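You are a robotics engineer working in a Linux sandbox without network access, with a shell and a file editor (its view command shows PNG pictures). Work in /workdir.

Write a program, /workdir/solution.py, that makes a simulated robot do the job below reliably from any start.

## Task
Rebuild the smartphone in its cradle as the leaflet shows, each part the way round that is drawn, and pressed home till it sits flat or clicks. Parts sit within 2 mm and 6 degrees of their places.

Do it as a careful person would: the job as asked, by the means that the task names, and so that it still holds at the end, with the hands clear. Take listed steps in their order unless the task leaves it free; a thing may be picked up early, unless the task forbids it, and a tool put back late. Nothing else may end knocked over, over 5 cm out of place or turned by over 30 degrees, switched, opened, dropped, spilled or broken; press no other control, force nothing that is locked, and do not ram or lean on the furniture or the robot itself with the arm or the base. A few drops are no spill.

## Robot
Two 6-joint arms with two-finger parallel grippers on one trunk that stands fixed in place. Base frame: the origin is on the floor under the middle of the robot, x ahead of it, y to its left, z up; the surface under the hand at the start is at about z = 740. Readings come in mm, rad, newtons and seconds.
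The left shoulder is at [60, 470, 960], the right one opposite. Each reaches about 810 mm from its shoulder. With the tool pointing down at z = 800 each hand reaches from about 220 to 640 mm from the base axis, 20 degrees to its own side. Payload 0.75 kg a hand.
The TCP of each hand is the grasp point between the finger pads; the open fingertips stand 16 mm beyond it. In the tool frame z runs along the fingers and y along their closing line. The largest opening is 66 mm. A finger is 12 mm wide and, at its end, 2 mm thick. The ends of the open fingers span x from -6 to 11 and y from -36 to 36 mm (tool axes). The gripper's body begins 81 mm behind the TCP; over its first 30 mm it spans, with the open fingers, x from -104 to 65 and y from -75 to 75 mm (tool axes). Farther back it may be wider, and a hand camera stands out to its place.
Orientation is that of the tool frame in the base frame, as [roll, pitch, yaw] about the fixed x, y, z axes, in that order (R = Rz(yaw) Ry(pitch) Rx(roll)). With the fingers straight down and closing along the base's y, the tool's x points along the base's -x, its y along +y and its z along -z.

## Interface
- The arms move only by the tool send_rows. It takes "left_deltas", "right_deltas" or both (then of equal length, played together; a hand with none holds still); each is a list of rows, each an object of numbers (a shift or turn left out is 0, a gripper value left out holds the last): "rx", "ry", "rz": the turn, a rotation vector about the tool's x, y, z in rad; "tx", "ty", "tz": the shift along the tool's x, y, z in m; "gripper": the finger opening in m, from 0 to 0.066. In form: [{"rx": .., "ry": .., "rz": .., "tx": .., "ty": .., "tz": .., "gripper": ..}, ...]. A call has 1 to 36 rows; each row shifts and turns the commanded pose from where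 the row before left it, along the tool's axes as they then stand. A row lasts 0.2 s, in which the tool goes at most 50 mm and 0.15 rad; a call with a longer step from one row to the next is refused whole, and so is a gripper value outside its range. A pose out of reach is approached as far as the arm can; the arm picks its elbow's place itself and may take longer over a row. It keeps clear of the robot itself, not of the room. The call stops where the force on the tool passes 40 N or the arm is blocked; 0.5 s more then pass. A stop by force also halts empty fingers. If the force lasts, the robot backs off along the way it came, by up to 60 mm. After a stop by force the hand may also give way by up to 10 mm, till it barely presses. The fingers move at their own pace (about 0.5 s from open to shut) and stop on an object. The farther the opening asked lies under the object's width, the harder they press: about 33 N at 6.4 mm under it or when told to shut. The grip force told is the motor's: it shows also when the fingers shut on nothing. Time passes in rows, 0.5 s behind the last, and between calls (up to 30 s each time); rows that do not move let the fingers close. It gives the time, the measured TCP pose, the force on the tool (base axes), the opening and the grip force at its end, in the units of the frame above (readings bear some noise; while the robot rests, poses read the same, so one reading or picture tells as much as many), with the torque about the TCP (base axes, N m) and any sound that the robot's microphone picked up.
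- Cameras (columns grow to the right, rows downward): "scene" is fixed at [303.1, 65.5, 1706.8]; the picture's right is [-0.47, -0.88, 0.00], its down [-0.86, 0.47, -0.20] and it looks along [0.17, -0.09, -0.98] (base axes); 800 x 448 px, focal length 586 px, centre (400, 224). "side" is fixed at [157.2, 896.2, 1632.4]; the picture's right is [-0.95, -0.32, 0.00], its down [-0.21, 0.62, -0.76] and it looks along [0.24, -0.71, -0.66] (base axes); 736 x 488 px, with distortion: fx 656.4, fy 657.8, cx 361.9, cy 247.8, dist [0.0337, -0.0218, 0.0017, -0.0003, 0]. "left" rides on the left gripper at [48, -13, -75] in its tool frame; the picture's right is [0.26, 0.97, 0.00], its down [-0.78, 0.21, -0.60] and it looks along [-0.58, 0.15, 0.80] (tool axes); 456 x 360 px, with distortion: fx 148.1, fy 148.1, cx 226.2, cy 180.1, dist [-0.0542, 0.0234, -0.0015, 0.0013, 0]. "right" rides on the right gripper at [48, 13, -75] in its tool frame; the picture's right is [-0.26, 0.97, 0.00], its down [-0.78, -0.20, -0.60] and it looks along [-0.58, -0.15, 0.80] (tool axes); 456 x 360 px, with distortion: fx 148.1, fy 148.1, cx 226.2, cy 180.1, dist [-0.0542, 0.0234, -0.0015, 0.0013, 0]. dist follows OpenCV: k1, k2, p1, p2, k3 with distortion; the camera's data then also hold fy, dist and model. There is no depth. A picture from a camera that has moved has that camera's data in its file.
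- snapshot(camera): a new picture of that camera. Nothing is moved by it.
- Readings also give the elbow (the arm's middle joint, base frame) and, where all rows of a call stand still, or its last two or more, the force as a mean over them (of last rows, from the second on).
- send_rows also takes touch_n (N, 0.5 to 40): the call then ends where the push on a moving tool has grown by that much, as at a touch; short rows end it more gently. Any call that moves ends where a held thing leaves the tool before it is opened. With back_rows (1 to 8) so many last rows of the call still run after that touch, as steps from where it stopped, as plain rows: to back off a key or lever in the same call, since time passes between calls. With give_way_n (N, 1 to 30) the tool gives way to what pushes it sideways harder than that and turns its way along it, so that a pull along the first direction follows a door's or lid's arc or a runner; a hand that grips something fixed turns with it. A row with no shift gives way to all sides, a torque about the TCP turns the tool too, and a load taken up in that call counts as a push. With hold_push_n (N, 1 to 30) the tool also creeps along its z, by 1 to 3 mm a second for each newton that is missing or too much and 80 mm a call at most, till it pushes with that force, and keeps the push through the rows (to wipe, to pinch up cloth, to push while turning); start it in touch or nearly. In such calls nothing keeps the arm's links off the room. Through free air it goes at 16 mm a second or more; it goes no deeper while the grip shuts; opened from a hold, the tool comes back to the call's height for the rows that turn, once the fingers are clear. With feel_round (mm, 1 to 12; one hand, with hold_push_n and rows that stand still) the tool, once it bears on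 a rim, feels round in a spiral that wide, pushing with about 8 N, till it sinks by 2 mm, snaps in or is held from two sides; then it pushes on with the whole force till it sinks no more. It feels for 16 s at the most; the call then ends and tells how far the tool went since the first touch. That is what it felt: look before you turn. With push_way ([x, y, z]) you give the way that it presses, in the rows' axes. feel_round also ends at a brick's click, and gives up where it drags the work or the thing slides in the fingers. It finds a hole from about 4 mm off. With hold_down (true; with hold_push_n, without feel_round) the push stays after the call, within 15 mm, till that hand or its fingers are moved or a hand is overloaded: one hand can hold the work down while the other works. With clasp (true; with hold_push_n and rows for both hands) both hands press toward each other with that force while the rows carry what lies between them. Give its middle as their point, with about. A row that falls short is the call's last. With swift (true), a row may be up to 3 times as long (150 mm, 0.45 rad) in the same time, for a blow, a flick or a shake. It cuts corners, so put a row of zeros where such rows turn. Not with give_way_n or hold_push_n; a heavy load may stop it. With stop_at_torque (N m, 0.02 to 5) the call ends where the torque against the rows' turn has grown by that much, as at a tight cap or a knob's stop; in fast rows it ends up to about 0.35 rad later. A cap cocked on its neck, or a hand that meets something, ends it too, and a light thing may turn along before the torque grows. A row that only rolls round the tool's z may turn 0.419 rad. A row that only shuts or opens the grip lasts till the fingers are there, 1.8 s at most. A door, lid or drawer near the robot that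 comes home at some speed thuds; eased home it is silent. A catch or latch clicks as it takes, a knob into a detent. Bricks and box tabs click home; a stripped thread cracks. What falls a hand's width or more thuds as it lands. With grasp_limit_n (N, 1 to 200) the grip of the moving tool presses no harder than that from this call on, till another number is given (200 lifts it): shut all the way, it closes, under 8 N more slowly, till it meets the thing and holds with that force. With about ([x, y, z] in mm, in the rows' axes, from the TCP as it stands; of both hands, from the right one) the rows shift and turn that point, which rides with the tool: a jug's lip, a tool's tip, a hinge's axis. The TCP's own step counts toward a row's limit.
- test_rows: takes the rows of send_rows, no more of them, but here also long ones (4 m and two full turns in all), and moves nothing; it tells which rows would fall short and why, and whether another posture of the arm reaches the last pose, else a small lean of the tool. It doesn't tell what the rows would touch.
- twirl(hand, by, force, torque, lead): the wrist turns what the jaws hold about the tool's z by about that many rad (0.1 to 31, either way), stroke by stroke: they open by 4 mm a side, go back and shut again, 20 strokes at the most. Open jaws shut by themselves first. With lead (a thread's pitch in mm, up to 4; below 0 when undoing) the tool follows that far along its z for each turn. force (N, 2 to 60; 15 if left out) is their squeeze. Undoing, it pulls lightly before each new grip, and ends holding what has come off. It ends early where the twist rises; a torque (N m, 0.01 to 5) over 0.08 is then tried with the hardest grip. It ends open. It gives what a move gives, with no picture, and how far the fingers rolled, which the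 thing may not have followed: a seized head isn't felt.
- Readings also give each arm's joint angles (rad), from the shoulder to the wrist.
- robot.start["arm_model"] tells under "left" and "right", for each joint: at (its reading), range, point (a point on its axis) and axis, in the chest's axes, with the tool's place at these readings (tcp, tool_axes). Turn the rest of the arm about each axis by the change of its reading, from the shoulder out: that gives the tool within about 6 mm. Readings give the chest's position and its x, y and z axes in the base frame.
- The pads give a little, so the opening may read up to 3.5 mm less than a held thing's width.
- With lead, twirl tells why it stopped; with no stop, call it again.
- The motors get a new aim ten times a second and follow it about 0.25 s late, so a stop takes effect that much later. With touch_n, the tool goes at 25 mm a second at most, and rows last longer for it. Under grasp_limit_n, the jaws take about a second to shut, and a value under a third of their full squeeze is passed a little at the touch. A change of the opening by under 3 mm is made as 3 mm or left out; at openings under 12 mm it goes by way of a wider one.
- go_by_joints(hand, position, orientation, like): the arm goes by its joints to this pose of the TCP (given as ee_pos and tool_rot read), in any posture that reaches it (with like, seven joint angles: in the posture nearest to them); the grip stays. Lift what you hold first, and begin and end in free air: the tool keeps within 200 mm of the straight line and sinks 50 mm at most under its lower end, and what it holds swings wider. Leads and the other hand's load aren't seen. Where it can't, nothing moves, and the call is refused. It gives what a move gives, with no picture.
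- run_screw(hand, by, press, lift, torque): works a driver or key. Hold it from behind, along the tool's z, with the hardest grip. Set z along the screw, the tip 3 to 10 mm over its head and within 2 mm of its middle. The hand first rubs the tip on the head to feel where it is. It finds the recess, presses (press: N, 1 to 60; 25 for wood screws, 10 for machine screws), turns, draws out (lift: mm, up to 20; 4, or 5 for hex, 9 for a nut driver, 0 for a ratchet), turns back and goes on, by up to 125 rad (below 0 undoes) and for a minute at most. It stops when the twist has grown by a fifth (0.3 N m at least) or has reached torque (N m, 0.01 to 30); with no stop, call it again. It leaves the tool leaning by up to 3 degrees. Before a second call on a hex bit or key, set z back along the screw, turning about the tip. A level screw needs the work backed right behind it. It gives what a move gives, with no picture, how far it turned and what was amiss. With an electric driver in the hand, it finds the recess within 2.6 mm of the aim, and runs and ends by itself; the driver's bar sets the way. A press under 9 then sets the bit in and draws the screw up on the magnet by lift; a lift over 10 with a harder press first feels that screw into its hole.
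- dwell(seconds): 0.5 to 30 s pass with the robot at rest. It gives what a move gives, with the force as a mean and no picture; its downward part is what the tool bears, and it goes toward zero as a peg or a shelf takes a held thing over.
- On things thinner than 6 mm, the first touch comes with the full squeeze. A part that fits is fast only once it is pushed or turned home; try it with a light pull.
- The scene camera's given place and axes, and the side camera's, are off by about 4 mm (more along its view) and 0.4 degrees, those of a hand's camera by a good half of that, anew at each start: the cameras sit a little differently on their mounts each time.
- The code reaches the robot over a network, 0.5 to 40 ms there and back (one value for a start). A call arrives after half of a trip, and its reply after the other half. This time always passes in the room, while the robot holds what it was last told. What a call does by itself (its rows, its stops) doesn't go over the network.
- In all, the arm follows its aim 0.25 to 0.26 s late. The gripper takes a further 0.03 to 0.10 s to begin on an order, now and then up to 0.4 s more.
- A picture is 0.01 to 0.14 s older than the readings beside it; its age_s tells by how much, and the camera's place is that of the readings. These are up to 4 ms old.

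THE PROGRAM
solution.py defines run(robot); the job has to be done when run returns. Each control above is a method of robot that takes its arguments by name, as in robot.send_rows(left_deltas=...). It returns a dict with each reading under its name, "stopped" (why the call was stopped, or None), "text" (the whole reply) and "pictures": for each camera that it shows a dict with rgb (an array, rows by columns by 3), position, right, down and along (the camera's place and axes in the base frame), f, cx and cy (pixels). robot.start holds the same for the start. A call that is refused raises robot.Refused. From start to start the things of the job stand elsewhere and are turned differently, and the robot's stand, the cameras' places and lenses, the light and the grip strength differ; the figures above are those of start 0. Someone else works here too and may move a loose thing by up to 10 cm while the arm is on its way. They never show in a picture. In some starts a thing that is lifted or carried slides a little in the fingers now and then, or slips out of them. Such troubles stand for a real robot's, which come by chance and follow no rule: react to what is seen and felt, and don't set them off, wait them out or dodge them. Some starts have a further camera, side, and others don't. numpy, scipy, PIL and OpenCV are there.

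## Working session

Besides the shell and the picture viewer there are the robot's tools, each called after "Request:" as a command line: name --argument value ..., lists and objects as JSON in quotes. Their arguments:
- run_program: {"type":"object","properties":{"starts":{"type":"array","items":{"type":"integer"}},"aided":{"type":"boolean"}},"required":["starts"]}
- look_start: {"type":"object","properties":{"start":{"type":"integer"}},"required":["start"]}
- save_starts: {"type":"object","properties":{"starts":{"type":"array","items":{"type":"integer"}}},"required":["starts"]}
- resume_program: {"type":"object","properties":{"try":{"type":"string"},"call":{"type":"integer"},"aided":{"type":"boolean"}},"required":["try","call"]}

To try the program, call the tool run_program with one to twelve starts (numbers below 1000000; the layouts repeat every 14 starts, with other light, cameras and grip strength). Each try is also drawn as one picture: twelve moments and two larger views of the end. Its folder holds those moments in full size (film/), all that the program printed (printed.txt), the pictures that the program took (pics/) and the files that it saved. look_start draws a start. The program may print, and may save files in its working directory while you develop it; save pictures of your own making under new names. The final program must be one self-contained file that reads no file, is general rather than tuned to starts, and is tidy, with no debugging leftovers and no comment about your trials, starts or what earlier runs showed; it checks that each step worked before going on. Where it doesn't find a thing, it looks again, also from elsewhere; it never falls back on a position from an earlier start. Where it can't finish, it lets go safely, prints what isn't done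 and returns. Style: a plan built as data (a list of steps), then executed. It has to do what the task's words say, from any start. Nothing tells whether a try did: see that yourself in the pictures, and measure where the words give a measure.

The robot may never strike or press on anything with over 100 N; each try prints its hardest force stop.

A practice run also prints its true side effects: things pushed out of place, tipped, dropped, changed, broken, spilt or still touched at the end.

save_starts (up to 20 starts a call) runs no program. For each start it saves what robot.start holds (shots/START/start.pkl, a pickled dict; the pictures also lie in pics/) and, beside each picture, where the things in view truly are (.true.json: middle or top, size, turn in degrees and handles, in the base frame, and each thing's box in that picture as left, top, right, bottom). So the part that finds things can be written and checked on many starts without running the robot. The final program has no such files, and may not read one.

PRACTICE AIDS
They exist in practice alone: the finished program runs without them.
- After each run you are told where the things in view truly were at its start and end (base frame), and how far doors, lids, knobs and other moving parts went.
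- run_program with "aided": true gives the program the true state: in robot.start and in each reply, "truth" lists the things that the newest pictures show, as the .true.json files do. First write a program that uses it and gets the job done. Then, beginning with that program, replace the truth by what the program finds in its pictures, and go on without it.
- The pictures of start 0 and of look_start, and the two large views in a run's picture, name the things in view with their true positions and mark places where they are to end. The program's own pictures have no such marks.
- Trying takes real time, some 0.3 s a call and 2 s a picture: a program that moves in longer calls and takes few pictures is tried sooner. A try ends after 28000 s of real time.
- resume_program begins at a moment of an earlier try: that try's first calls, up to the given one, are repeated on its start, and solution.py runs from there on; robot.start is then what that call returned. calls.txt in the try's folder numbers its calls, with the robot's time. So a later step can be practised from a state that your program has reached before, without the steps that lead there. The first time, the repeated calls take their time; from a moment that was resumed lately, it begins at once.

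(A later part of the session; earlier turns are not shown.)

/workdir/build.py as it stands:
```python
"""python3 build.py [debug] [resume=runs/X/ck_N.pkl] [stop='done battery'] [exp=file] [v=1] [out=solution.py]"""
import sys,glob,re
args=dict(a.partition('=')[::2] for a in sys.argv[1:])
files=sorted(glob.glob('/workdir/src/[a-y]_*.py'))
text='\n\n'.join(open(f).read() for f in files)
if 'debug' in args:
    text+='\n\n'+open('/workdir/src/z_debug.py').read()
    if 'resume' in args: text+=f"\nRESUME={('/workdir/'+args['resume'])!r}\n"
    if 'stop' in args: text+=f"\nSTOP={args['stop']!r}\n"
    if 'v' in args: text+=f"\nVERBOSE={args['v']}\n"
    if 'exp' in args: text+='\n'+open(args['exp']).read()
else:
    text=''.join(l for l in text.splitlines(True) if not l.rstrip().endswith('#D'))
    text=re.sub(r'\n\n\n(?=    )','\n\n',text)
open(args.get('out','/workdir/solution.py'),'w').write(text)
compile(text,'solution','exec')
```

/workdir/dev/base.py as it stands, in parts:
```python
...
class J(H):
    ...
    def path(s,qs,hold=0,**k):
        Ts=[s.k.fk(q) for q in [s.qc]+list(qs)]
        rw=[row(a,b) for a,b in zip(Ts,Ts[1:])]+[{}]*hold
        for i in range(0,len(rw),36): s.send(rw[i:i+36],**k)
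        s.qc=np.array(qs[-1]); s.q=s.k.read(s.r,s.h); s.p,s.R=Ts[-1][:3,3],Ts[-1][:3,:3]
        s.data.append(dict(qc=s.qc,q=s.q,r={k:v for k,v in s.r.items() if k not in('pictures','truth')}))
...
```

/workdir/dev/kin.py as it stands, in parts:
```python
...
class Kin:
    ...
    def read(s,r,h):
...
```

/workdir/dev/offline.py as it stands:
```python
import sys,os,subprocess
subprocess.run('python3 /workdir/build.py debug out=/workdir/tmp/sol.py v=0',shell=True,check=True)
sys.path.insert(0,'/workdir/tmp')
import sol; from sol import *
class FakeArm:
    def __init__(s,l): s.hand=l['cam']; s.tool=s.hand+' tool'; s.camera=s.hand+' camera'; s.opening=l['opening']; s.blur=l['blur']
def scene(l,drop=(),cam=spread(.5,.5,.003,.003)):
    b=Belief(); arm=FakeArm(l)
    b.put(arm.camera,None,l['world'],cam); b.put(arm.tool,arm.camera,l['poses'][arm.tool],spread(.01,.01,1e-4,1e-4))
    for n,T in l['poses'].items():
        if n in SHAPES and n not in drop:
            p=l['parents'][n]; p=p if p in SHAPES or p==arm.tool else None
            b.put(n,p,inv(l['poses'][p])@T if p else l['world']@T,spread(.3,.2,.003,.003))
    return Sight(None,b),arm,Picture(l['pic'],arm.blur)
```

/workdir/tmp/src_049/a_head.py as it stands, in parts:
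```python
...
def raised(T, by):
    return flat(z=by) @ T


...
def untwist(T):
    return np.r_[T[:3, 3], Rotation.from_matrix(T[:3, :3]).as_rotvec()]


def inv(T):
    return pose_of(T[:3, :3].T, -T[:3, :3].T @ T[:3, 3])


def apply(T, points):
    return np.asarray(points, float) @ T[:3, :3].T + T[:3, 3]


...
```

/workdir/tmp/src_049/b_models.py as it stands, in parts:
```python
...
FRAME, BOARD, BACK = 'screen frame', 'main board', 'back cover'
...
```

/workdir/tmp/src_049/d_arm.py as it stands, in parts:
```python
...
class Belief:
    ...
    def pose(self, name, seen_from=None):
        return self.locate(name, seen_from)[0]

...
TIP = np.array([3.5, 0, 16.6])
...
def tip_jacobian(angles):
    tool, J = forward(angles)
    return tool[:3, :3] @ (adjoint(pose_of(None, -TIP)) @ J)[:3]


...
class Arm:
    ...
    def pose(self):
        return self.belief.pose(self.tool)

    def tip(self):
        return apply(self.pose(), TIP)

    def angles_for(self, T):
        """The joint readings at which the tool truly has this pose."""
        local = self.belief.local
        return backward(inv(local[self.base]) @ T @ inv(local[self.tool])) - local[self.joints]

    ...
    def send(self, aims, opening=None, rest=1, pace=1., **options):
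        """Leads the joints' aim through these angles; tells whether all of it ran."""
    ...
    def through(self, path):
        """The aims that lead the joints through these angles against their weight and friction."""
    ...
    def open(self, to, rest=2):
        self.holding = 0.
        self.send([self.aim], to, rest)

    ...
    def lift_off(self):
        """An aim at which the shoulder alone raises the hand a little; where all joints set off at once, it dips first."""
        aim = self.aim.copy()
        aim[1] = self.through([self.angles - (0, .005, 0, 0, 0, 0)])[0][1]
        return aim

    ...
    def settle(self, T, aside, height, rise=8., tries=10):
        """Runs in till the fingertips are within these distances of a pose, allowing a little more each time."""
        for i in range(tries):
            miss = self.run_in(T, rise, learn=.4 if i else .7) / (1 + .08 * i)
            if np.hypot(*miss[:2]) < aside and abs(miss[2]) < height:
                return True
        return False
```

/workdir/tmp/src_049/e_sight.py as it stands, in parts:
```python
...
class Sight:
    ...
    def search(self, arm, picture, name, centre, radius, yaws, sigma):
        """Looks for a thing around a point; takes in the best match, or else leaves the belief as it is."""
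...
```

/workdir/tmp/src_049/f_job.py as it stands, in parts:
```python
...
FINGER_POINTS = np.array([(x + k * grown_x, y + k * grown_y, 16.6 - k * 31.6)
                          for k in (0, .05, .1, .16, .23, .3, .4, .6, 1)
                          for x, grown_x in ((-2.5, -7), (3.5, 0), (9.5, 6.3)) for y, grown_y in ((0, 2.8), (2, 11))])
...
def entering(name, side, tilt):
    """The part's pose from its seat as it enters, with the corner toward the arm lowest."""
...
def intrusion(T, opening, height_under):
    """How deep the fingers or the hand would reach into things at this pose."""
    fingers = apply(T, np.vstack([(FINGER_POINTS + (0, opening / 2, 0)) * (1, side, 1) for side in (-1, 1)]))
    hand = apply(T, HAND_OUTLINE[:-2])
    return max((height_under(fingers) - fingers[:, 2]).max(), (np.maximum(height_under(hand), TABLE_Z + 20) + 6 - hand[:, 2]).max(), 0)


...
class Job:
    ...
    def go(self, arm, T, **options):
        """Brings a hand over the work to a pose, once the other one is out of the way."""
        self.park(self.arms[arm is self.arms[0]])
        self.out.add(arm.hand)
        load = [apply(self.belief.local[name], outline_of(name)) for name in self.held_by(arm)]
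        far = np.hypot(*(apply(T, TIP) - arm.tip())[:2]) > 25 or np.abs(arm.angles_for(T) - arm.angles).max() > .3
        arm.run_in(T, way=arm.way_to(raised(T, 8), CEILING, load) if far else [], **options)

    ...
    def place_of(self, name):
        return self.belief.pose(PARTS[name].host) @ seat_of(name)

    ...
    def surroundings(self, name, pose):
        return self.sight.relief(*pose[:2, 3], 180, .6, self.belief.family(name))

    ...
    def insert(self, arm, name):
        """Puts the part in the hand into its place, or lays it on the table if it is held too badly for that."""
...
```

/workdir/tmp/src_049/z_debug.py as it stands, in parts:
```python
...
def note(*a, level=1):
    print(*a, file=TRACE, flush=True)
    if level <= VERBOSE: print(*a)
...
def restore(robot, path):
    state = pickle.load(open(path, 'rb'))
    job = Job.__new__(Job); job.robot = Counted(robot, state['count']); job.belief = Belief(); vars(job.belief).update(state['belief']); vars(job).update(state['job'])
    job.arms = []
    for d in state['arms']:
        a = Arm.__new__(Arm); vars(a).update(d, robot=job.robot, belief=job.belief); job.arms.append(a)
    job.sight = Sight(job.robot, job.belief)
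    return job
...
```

```bash
cd /workdir; cat > tmp/q2.py <<'E'
import sys,glob,re; sys.path.insert(0,'/workdir/dev')
from offline import *
for d in sorted(glob.glob('runs/049_*')+glob.glob('runs/048_start29')+glob.glob('runs/043_start2[17]')):
    L=pickle.load(open(d+'/log.pkl','rb')); last=None; tr=open(d+'/trace.txt').read().split('\n')
    for k,l in enumerate(tr):
        if l.startswith('  picture'): last=int(l.split()[1])
        if 'HOVER chip' in l:
            e=L[last+1]; hand=e['cam']
            p=L[last]; T=inv(p['poses']['chip shield'])@p['poses'][hand+' tool']
            F=apply(T,np.vstack([(FINGER_POINTS[:6]+(0,p['opening']/2,0))*(1,s,1) for s in (-1,1)]))
            res=[x for x in tr[k:k+40] if 'INSPECT chip' in x][0]
            print(d[5:],l[19:47],tr[k+1].strip(),'open %.1f'%p['opening'],'lowest -y/+y',F[:6][F[:6,2].argmin()],F[6:][F[6:,2].argmin()],res.split('misfit')[1])
E
python3 tmp/q2.py
```

```text
043_start21  3 lift 0.0 [-0.45  0.62  3. room 10 open 22.8 lowest -y/+y [-1.   13.09 -0.31] [ -0.95 -11.71   0.15]  [4.79 1.37]
043_start21  1 lift 0.0 [0.53 0.13 2.76] room 10 open 22.8 lowest -y/+y [-0.41 13.17 -0.21] [ -0.69 -11.6    0.98]  [0.38 1.13]
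043_start27  7 lift 0.0 [-0.35 -0.21  2. room 10 open 22.8 lowest -y/+y [-0.17 13.01 -0.24] [ -0.68 -11.76   0.98]  [3.17 0.77]
043_start27  1 lift 0.0 [0.58 0.08 3.14] room 10 open 22.8 lowest -y/+y [-1.69 12.9  -0.52] [ -1.14 -11.88   0.27]  [0.98 0.38]
048_start29  3 lift 0.0 [ 0.23 -0.39  2. room 3.5 open 22.8 lowest -y/+y [-0.15 13.14 -0.55] [ -0.35 -11.65   0.1 ]  [2.78 1.17]
048_start29  3 lift 0.0 [ 0.48 -0.36  2. room 5 open 16.8 lowest -y/+y [8.34 1.07 0.54] [-10.46   0.85   0.45]  [1.53 0.89]
049_start37  0 lift 0.0 [ 0.22 -0.46  3. room 5 open 16.7 lowest -y/+y [10.3   1.35  0.86] [-8.4   1.17  0.99]  [0.4 1.4]
049_start39  2 lift 0.0 [-0.34  0.27  3. room 10 open 22.9 lowest -y/+y [ 0.15 13.13 -0.44] [ -0.   -11.76   0.36]  [0.51 1.35]
049_start40  1 lift 0.4 [0.31 0.54 2.84] room 10 open 22.8 lowest -y/+y [-0.92 13.19 -0.32] [ -1.02 -11.61   0.22]  [0.25 1.35]
049_start41  3 lift 0.0 [0.17 0.17 2.67] room 10 open 22.9 lowest -y/+y [-0.37 12.96 -0.15] [ -0.46 -11.93   0.63]  [0.57 1.4 ]
049_start42  0 lift 0.0 [-0.18  0.54  2. room 10 open 22.8 lowest -y/+y [-0.86 13.32  0.63] [ -1.1  -11.48   1.03]  [0.18 1.01]
049_start45  2 lift 0.0 [-0.01  0.19  3. room 10 open 22.8 lowest -y/+y [-1.   12.59 -0.14] [ -1.4  -12.2    0.41]  [2.44 1.3 ]
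049_start45  7 lift 0.1 [-0.21  0.57  2. room 10 open 22.8 lowest -y/+y [-1.12 12.6  -0.96] [ -1.34 -12.19  -0.12]  [1.54 1.6 ]
049_start45  5 lift 0.0 [-0.01  0.01  2. room 10 open 16.8 lowest -y/+y [8.12 2.34 2.24] [-10.65   1.51   1.68]  [1.   1.16]
049_start46  0 lift 0.0 [-0.31  0.51  3. room 10 open 22.8 lowest -y/+y [-0.59 13.43  0.71] [ -0.96 -11.36   1.46]  [0.52 1.15]
```

```bash
cd /workdir; grep -n "held chip" runs/049_start45/trace.txt | head -3; cat > tmp/q1.py <<'E'
import sys; sys.path.insert(0,'/workdir/dev')
from offline import *
class R: 
    start=None; Refused=Exception
ck=[int(l.split()[1]) for l in open('runs/049_start45/trace.txt') if l.startswith('CK') and 'held chip' in l][1]
job=restore(R,f'runs/049_start45/ck_{ck}.pkl'); name='chip shield'; arm=job.arms[0]
T=job.place_of(name)@entering(name,1,np.zeros(2))@inv(job.belief.local[name])
hu=job.surroundings(name,T); B=job.belief.pose(BOARD)
print(job.belief.parent['card reader'],untwist(job.belief.local['card reader']),arm.opening)
for o in (0,3.5,7,11.5):
    F=apply(raised(T,-1.5),np.vstack([(FINGER_POINTS[:6]+(0,(arm.opening+o)/2,0))*(1,s,1) for s in (-1,1)]))
    print(o,intrusion(raised(T,-1.5),arm.opening+o,hu)); print(np.c_[apply(inv(B),F),hu(F)-B[2,3]][6:].round(1).tolist())
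E
python3 tmp/q1.py
```

```text
932:CK 506 held chip shield t=820 truth [506.0, -167.0, 780.0] yaw -98.0 tilt 8 [777.0, 784.0]
959:CK 525 held chip shield t=853 truth [402.0, 2.0, 768.0] yaw -91.0 tilt 1 [766.0, 769.0]
1028:CK 559 held chip shield t=904 truth [574.0, 54.0, 798.0] yaw -90.0 tilt 2 [796.0, 800.0]
main board [  0.01 -13.84   2.     0.     0.     0.03] 22.8
0 0
[[-1.4, 0.1, 3.6, 2.0], [-1.4, -1.9, 3.6, 2.0], [3.9, 0.1, 6.4, 2.0], [3.8, -1.9, 6.4, 2.0], [9.1, 0.1, 9.3, 2.0], [9.1, -1.9, 9.3, 2.0]]
3.5 0
[[-1.4, -1.6, 3.6, 2.0], [-1.4, -3.6, 3.6, 2.0], [3.8, -1.7, 6.4, 2.0], [3.8, -3.7, 6.4, 2.0], [9.1, -1.7, 9.3, 3.2], [9.1, -3.7, 9.3, 2.0]]
7 0.05668598794659374
[[-1.4, -3.4, 3.6, 2.0], [-1.5, -5.4, 3.6, 2.0], [3.8, -3.4, 6.4, 2.0], [3.8, -5.4, 6.4, 4.9], [9.1, -3.4, 9.3, 2.0], [9.1, -5.4, 9.3, 2.0]]
11.5 1.2850970846462815
[[-1.5, -5.6, 3.6, 4.9], [-1.5, -7.6, 3.6, 4.9], [3.8, -5.7, 6.4, 4.9], [3.8, -7.7, 6.4, 4.9], [9.1, -5.7, 9.3, 2.0], [9.1, -7.7, 9.3, 2.0]]
```

```bash
cd /workdir; grep -n "86[4-9]\.\|870\." runs/049_start45/calls.txt | cut -c1-150; grep -n "80[4-9]\." runs/048_start29/calls.txt | cut -c1-150; echo "def run(robot): pass" > solution.py
```

```text
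533:533 864.8 s send_rows
534:534 866.5 s send_rows
535:535 867.8 s send_rows
536:536 869.1 s send_rows
537:537 870.9 s send_rows
538:538 870.9 s snapshot
488:488 804.7 s send_rows
489:489 806.1 s send_rows
490:490 807.4 s send_rows
491:491 809.2 s send_rows
492:492 809.2 s snapshot
```

Request:
resume_program --try "049_start45" --call 535

```text
start 45: the program ran to its end; ended at 868 s after 0 calls; force stops 0; side effects: none; picture: runs/050_start45/film.png
truly, at the start (base frame, mm): screen frame middle [570.0, 210.0, 756.0], turned -80.0 degrees; earpiece middle [604.0, -277.0, 755.0], turned -97.0 degrees; loudspeaker middle [564.0, -147.0, 756.0], turned -97.0 degrees; vibration unit middle [549.0, -270.0, 756.0], turned -97.0 degrees; main board middle [435.0, 186.0, 755.0], turned -80.0 degrees; flat battery pack middle [419.0, 274.0, 756.0], turned -80.0 degrees; main camera middle [619.0, -154.0, 756.0], turned -97.0 degrees; wide camera middle [611.0, -216.0, 756.0], turned -97.0 degrees; charging socket block middle [557.0, -209.0, 756.0], turned -97.0 degrees; chip shield middle [506.0, -167.0, 754.0], turned -97.0 degrees; card reader middle [498.0, -237.0, 754.0], turned -97.0 degrees; board cover middle [451.0, -151.0, 754.0], turned -97.0 degrees; speaker cover middle [440.0, -240.0, 754.0], turned -97.0 degrees; back cover middle [595.0, 354.0, 748.0], turned 80.0 degrees; wide parts mat middle [510.0, 245.0, 746.0], turned -80.0 degrees; module mat middle [527.0, -205.0, 746.0], turned -97.0 degrees
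truly, at the end (base frame, mm): screen frame middle [540.0, 45.0, 761.0], turned -90.0 degrees; earpiece middle [596.0, 27.0, 764.0], turned -90.0 degrees; loudspeaker middle [488.0, 60.0, 765.0], turned -90.0 degrees; vibration unit middle [488.0, 24.0, 765.0], turned -90.0 degrees; main board middle [573.0, 41.0, 765.0], turned -88.0 degrees; flat battery pack middle [419.0, 274.0, 756.0], turned -80.0 degrees; main camera middle [594.0, 64.0, 766.0], turned -89.0 degrees; wide camera middle [595.0, 48.0, 765.0], turned -91.0 degrees; charging socket block middle [488.0, 39.0, 765.0], turned -90.0 degrees; chip shield middle [572.0, 55.0, 768.0], turned -91.0 degrees; card reader middle [574.0, 27.0, 767.0], turned -87.0 degrees; board cover middle [451.0, -151.0, 754.0], turned -97.0 degrees; speaker cover middle [440.0, -240.0, 754.0], turned -97.0 degrees; back cover middle [595.0, 354.0, 748.0], turned 80.0 degrees; wide parts mat middle [510.0, 245.0, 746.0], turned -80.0 degrees; leaflet middle [772.0, 51.0, 873.0], turned -89.0 degrees
```

Request:
resume_program --try "048_start29" --call 489

```text
start 29: the program ran to its end; ended at 806 s after 0 calls; force stops 0; side effects: none; picture: runs/051_start29/film.png
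truly, at the start (base frame, mm): screen frame middle [525.0, 181.0, 756.0], turned -90.0 degrees; earpiece middle [600.0, -229.0, 755.0], turned -86.0 degrees; loudspeaker middle [536.0, -109.0, 756.0], turned -86.0 degrees; vibration unit middle [545.0, -233.0, 756.0], turned -86.0 degrees; main board middle [388.0, 181.0, 755.0], turned -90.0 degrees; flat battery pack middle [388.0, 271.0, 756.0], turned -90.0 degrees; main camera middle [591.0, -105.0, 756.0], turned -86.0 degrees; wide camera middle [595.0, -167.0, 756.0], turned -86.0 degrees; charging socket block middle [540.0, -171.0, 756.0], turned -86.0 degrees; chip shield middle [483.0, -140.0, 754.0], turned -86.0 degrees; card reader middle [488.0, -210.0, 754.0], turned -86.0 degrees; board cover middle [425.0, -134.0, 754.0], turned -86.0 degrees; speaker cover middle [432.0, -224.0, 754.0], turned -86.0 degrees; back cover middle [562.0, 311.0, 750.0], turned 135.0 degrees; wide parts mat middle [473.0, 226.0, 746.0], turned -90.0 degrees; module mat middle [510.0, -173.0, 746.0], turned -86.0 degrees
truly, at the end (base frame, mm): screen frame middle [540.0, 45.0, 761.0], turned -90.0 degrees; earpiece middle [596.0, 28.0, 764.0], turned -90.0 degrees; loudspeaker middle [488.0, 61.0, 765.0], turned -90.0 degrees; vibration unit middle [488.0, 24.0, 765.0], turned -90.0 degrees; main board middle [574.0, 44.0, 765.0], turned -79.0 degrees; flat battery pack middle [388.0, 271.0, 756.0], turned -90.0 degrees; main camera middle [594.0, 65.0, 766.0], turned -89.0 degrees; wide camera middle [595.0, 48.0, 765.0], turned -90.0 degrees; charging socket block middle [488.0, 40.0, 765.0], turned -88.0 degrees; chip shield middle [572.0, 56.0, 768.0], turned -91.0 degrees; card reader middle [577.0,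 30.0, 767.0], turned -79.0 degrees; board cover middle [425.0, -134.0, 754.0], turned -86.0 degrees; speaker cover middle [432.0, -224.0, 754.0], turned -86.0 degrees; back cover middle [562.0, 311.0, 750.0], turned 135.0 degrees; leaflet middle [761.0, 69.0, 873.0], turned -90.0 degrees; wide parts mat middle [473.0, 226.0, 746.0], turned -90.0 degrees
```

Request:
resume_program --try "048_start29" --call 488

```text
start 29: the program ran to its end; ended at 805 s after 0 calls; force stops 0; side effects: sp shield is still touched; sp earpiece does not stay where it was left; picture: runs/052_start29/film.png
truly, at the start (base frame, mm): screen frame middle [525.0, 181.0, 756.0], turned -90.0 degrees; earpiece middle [600.0, -229.0, 755.0], turned -86.0 degrees; loudspeaker middle [536.0, -109.0, 756.0], turned -86.0 degrees; vibration unit middle [545.0, -233.0, 756.0], turned -86.0 degrees; main board middle [388.0, 181.0, 755.0], turned -90.0 degrees; flat battery pack middle [388.0, 271.0, 756.0], turned -90.0 degrees; main camera middle [591.0, -105.0, 756.0], turned -86.0 degrees; wide camera middle [595.0, -167.0, 756.0], turned -86.0 degrees; charging socket block middle [540.0, -171.0, 756.0], turned -86.0 degrees; chip shield middle [483.0, -140.0, 754.0], turned -86.0 degrees; card reader middle [488.0, -210.0, 754.0], turned -86.0 degrees; board cover middle [425.0, -134.0, 754.0], turned -86.0 degrees; speaker cover middle [432.0, -224.0, 754.0], turned -86.0 degrees; back cover middle [562.0, 311.0, 750.0], turned 135.0 degrees; wide parts mat middle [473.0, 226.0, 746.0], turned -90.0 degrees; module mat middle [510.0, -173.0, 746.0], turned -86.0 degrees
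truly, at the end (base frame, mm): screen frame middle [540.0, 45.0, 761.0], turned -90.0 degrees; earpiece middle [596.0, 29.0, 765.0], turned -89.0 degrees; loudspeaker middle [488.0, 61.0, 765.0], turned -90.0 degrees; vibration unit middle [488.0, 24.0, 765.0], turned -90.0 degrees; main board middle [574.0, 45.0, 765.0], turned -79.0 degrees; flat battery pack middle [388.0, 271.0, 756.0], turned -90.0 degrees; main camera middle [594.0, 65.0, 766.0], turned -89.0 degrees; wide camera middle [595.0, 48.0, 765.0], turned -90.0 degrees; charging socket block middle [488.0, 40.0, 765.0], turned -88.0 degrees; chip shield middle [572.0, 56.0, 768.0], turned -90.0 degrees; card reader middle [577.0, 31.0, 767.0], turned -79.0 degrees; board cover middle [425.0, -134.0, 754.0], turned -86.0 degrees; speaker cover middle [432.0, -224.0, 754.0], turned -86.0 degrees; back cover middle [562.0, 311.0, 750.0], turned 135.0 degrees; leaflet middle [761.0, 69.0, 873.0], turned -90.0 degrees; wide parts mat middle [473.0, 226.0, 746.0], turned -90.0 degrees
```

Request:
resume_program --try "049_start45" --call 534

```text
start 45: the program ran to its end; ended at 866 s after 0 calls; force stops 0; side effects: sp shield is still touched; picture: runs/053_start45/film.png
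truly, at the start (base frame, mm): screen frame middle [570.0, 210.0, 756.0], turned -80.0 degrees; earpiece middle [604.0, -277.0, 755.0], turned -97.0 degrees; loudspeaker middle [564.0, -147.0, 756.0], turned -97.0 degrees; vibration unit middle [549.0, -270.0, 756.0], turned -97.0 degrees; main board middle [435.0, 186.0, 755.0], turned -80.0 degrees; flat battery pack middle [419.0, 274.0, 756.0], turned -80.0 degrees; main camera middle [619.0, -154.0, 756.0], turned -97.0 degrees; wide camera middle [611.0, -216.0, 756.0], turned -97.0 degrees; charging socket block middle [557.0, -209.0, 756.0], turned -97.0 degrees; chip shield middle [506.0, -167.0, 754.0], turned -97.0 degrees; card reader middle [498.0, -237.0, 754.0], turned -97.0 degrees; board cover middle [451.0, -151.0, 754.0], turned -97.0 degrees; speaker cover middle [440.0, -240.0, 754.0], turned -97.0 degrees; back cover middle [595.0, 354.0, 748.0], turned 80.0 degrees; wide parts mat middle [510.0, 245.0, 746.0], turned -80.0 degrees; module mat middle [527.0, -205.0, 746.0], turned -97.0 degrees
truly, at the end (base frame, mm): screen frame middle [540.0, 45.0, 761.0], turned -90.0 degrees; earpiece middle [596.0, 27.0, 764.0], turned -90.0 degrees; loudspeaker middle [488.0, 60.0, 765.0], turned -90.0 degrees; vibration unit middle [488.0, 24.0, 765.0], turned -90.0 degrees; main board middle [573.0, 41.0, 765.0], turned -88.0 degrees; flat battery pack middle [419.0, 274.0, 756.0], turned -80.0 degrees; main camera middle [594.0, 64.0, 766.0], turned -89.0 degrees; wide camera middle [595.0, 48.0, 765.0], turned -91.0 degrees; charging socket block middle [488.0, 39.0, 765.0], turned -90.0 degrees; chip shield middle [572.0, 56.0, 769.0], turned -91.0 degrees; card reader middle [574.0, 28.0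, 768.0], turned -87.0 degrees; board cover middle [451.0, -151.0, 754.0], turned -97.0 degrees; speaker cover middle [440.0, -240.0, 754.0], turned -97.0 degrees; back cover middle [595.0, 354.0, 748.0], turned 80.0 degrees; wide parts mat middle [510.0, 245.0, 746.0], turned -80.0 degrees; leaflet middle [772.0, 51.0, 873.0], turned -89.0 degrees
```

```bash
cd /workdir; for r in runs/043_* runs/048_* runs/049_*; do python3 - $r <<'E'
import sys,re,numpy as np
t=open(sys.argv[1]+'/trace.txt').read().split('\n')
for k,l in enumerate(t):
    if 'HOVER chip' in l:
        F=[list(map(float,re.search(r'F \[(.*?)\]',x)[1].split())) for x in t[k-4:k] if ' F [' in x]
        res=[x for x in t[k:k+40] if 'INSPECT chip' in x][0]
        print(sys.argv[1][5:],np.mean(F,0).round(),l.split()[3],res.split('misfit')[1],end=' | '); break
E
done
```

```text
043_start15 [-10.  10.   2.] 2  [0.42 1.29] | 043_start19 [-8. -9.  2.] 3  [1.18 1.3 ] | 043_start20 [-10.  11.   2.] 3  [0.22 1.32] | 043_start21 [-9.  9.  3.] 3  [4.79 1.37] | 043_start24 [-10.   5.   2.] 2  [0.27 1.39] | 043_start26 [-8.  7.  2.] 2  [0.21 1.3 ] | 043_start27 [-9. 10.  3.] 7  [3.17 0.77] | 048_start28 [-8.  8.  3.] 3  [0.24 1.34] | 048_start29 [-10.  10.   3.] 3  [2.78 1.17] | 048_start30 [ -9. -11.   2.] 6  [0.56 1.08] | 048_start32 [-10. -12.   2.] 10  [0.54 1.21] | 048_start33 [-10. -12.   3.] 1  [0.34 1.66] | 048_start34 [-7.  7.  2.] 1  [0.74 1.28] | 048_start35 [-9.  9.  2.] 2  [0.51 1.46] | 048_start36 [ -9. -10.   2.] 1  [0.7  1.08] | 049_start37 [-11.   4.   2.] 0  [0.4 1.4] | 049_start39 [-9.  9.  2.] 2  [0.51 1.35] | 049_start40 [-10.   9.   2.] 1  [0.25 1.35] | 049_start41 [-10.  11.   2.] 3  [0.57 1.4 ] | 049_start42 [-9. 10.  2.] 0  [0.18 1.01] | 049_start45 [-9. 10.  2.] 2  [2.44 1.3 ] | 049_start46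 [-9. 12.  3.] 0  [0.52 1.15] | 
```

```bash
cd /workdir; cat > tmp/e1.py <<'E'
def experiment(job):
    name='chip shield'; arm=job.arms[0]
    T=raised(job.place_of(name)@entering(name,1,np.zeros(2))@inv(job.belief.local[name]),20)
    job.go(arm,T); arm.settle(T,.9,.9,tries=4)
    for rep in range(2):
        goal=arm.angles_for(T); rise=8
        J, wrist = tip_jacobian(goal), np.array([.016 * np.sign(goal[3]), .016, .012])
        run = np.r_[np.linalg.solve(J[:, :3], (0, 0, -rise) - J[:, 3:] @ wrist), wrist]
        aims=[arm.aim,arm.lift_off()] + arm.through([goal - share * run for share in (1, .7, .35, 0)])
        note('run',run*1e3,'q',goal,level=-1)
        for k,(a,b) in enumerate(zip(aims,aims[1:])):
            out=[]
            for s in ((.5,1) if rep else (.25,.5,.75,1)):
                arm.send([a+(b-a)*s],rest=0); out.append(str((arm.tip()-apply(T,TIP)).round(1)))
            note(k,*out,((arm.angles-goal)*1e3).round(),level=-1)
VERBOSE=-1
E
python3 build.py debug resume=runs/049_start45/ck_525.pkl exp=tmp/e1.py
```

```text
(no output)
```

Request:
resume_program --try "049_start45" --call 525

```text
start 45: the program ran to its end; ended at 879 s after 32 calls; force stops 0; side effects: sp shield is still touched; picture: runs/054_start45/film.png
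truly, at the start (base frame, mm): screen frame middle [570.0, 210.0, 756.0], turned -80.0 degrees; earpiece middle [604.0, -277.0, 755.0], turned -97.0 degrees; loudspeaker middle [564.0, -147.0, 756.0], turned -97.0 degrees; vibration unit middle [549.0, -270.0, 756.0], turned -97.0 degrees; main board middle [435.0, 186.0, 755.0], turned -80.0 degrees; flat battery pack middle [419.0, 274.0, 756.0], turned -80.0 degrees; main camera middle [619.0, -154.0, 756.0], turned -97.0 degrees; wide camera middle [611.0, -216.0, 756.0], turned -97.0 degrees; charging socket block middle [557.0, -209.0, 756.0], turned -97.0 degrees; chip shield middle [506.0, -167.0, 754.0], turned -97.0 degrees; card reader middle [498.0, -237.0, 754.0], turned -97.0 degrees; board cover middle [451.0, -151.0, 754.0], turned -97.0 degrees; speaker cover middle [440.0, -240.0, 754.0], turned -97.0 degrees; back cover middle [595.0, 354.0, 748.0], turned 80.0 degrees; wide parts mat middle [510.0, 245.0, 746.0], turned -80.0 degrees; module mat middle [527.0, -205.0, 746.0], turned -97.0 degrees
truly, at the end (base frame, mm): screen frame middle [540.0, 45.0, 761.0], turned -90.0 degrees; earpiece middle [596.0, 28.0, 764.0], turned -90.0 degrees; loudspeaker middle [489.0, 60.0, 765.0], turned -90.0 degrees; vibration unit middle [488.0, 24.0, 765.0], turned -90.0 degrees; main board middle [572.0, 45.0, 764.0], turned -90.0 degrees; flat battery pack middle [419.0, 274.0, 756.0], turned -80.0 degrees; main camera middle [594.0, 65.0, 766.0], turned -89.0 degrees; wide camera middle [595.0, 48.0, 765.0], turned -91.0 degrees; charging socket block middle [489.0, 39.0, 765.0], turned -90.0 degrees; chip shield middle [569.0, 56.0, 788.0], turned -90.0 degrees; card reader middle [572.0, 31.0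, 766.0], turned -89.0 degrees; board cover middle [451.0, -151.0, 754.0], turned -97.0 degrees; speaker cover middle [440.0, -240.0, 754.0], turned -97.0 degrees; back cover middle [595.0, 354.0, 748.0], turned 80.0 degrees; leaflet middle [772.0, 51.0, 873.0], turned -89.0 degrees; wide parts mat middle [510.0, 245.0, 746.0], turned -80.0 degrees
run [ -5.09  27.48 -26.94  16.    16.    12.  ] q [-0.8   1.06  0.77  0.44  0.97  2.2 ]
0 [-0.3  0.2  0.1] [-0.3 -0.4  0.2] [-0.1 -0.9  0.7] [ 0.1 -1.7  4.1] [-3. -2. -8.  0.  8.  1.]
1 [-0.1 -3.   7.4] [-1.6 -2.7  7. ] [-2.4 -2.8  7. ] [-1.9  0.   6.3] [  2. -31.  39. -14. -22. -25.]
2 [-1.6 -0.3  6.6] [-1.6  0.5  7.2] [-0.2  0.1  9.1] [-1.8 -2.   5.2] [ -1. -17.  15. -11.  -6. -15.]
3 [-1.8 -1.8  5.3] [-0.9 -3.1  5.6] [-0.9 -3.2  5.4] [-1.2 -1.4  3.9] [ -1. -14.  15.  -4.  -8.  -8.]
4 [-1.5 -1.7  3. ] [-1.2 -2.   2.8] [-1.3 -2.   2.7] [-2.3 -0.2 -1.4] [-3. -2.  8.  3.  1. -6.]
run [ -5.09  27.49 -26.95  16.    16.    12.  ] q [-0.8   1.06  0.77  0.44  0.97  2.2 ]
0 [-0.3 -3.5  3.4] [-0.2 -3.   5.5] [ -5.  -2. -13.  -0.  11.   4.]
1 [-0.8 -4.5  6.9] [-1.4 -0.4  4.8] [  4. -26.  36. -14. -24. -19.]
2 [-1.1  0.5  7. ] [-0.8 -1.   7.3] [  1. -23.  22.  -5. -12. -14.]
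3 [-1.6 -0.9  3.7] [-2.3 -1.4  2.8] [ -3. -16.  20.  -5.  -8. -14.]
4 [-2.5 -0.1  0.6] [-2.9 -0.  -0.8] [ -5.  -7.  16.   3.  -5. -14.]
END calls 557 pictures 0 cpu 0
```

```bash
cd /workdir; ls; wc -l src/*.py; ls runs | tail -30
```

```text
build.py
dev
pics
runs
shots
solution.py
src
start0
tmp
   70 src/a_head.py
  173 src/b_models.py
  245 src/c_match.py
  291 src/d_arm.py
  169 src/e_sight.py
  615 src/f_job.py
   74 src/z_debug.py
 1637 total
043_start20
043_start21
043_start24
043_start26
043_start27
044_start18
045_start18
046_start27
047_start24
048_start28
048_start29
048_start30
048_start32
048_start33
048_start34
048_start35
048_start36
049_start37
049_start38
049_start39
049_start40
049_start41
049_start42
049_start45
049_start46
050_start45
051_start29
052_start29
053_start45
054_start45
```

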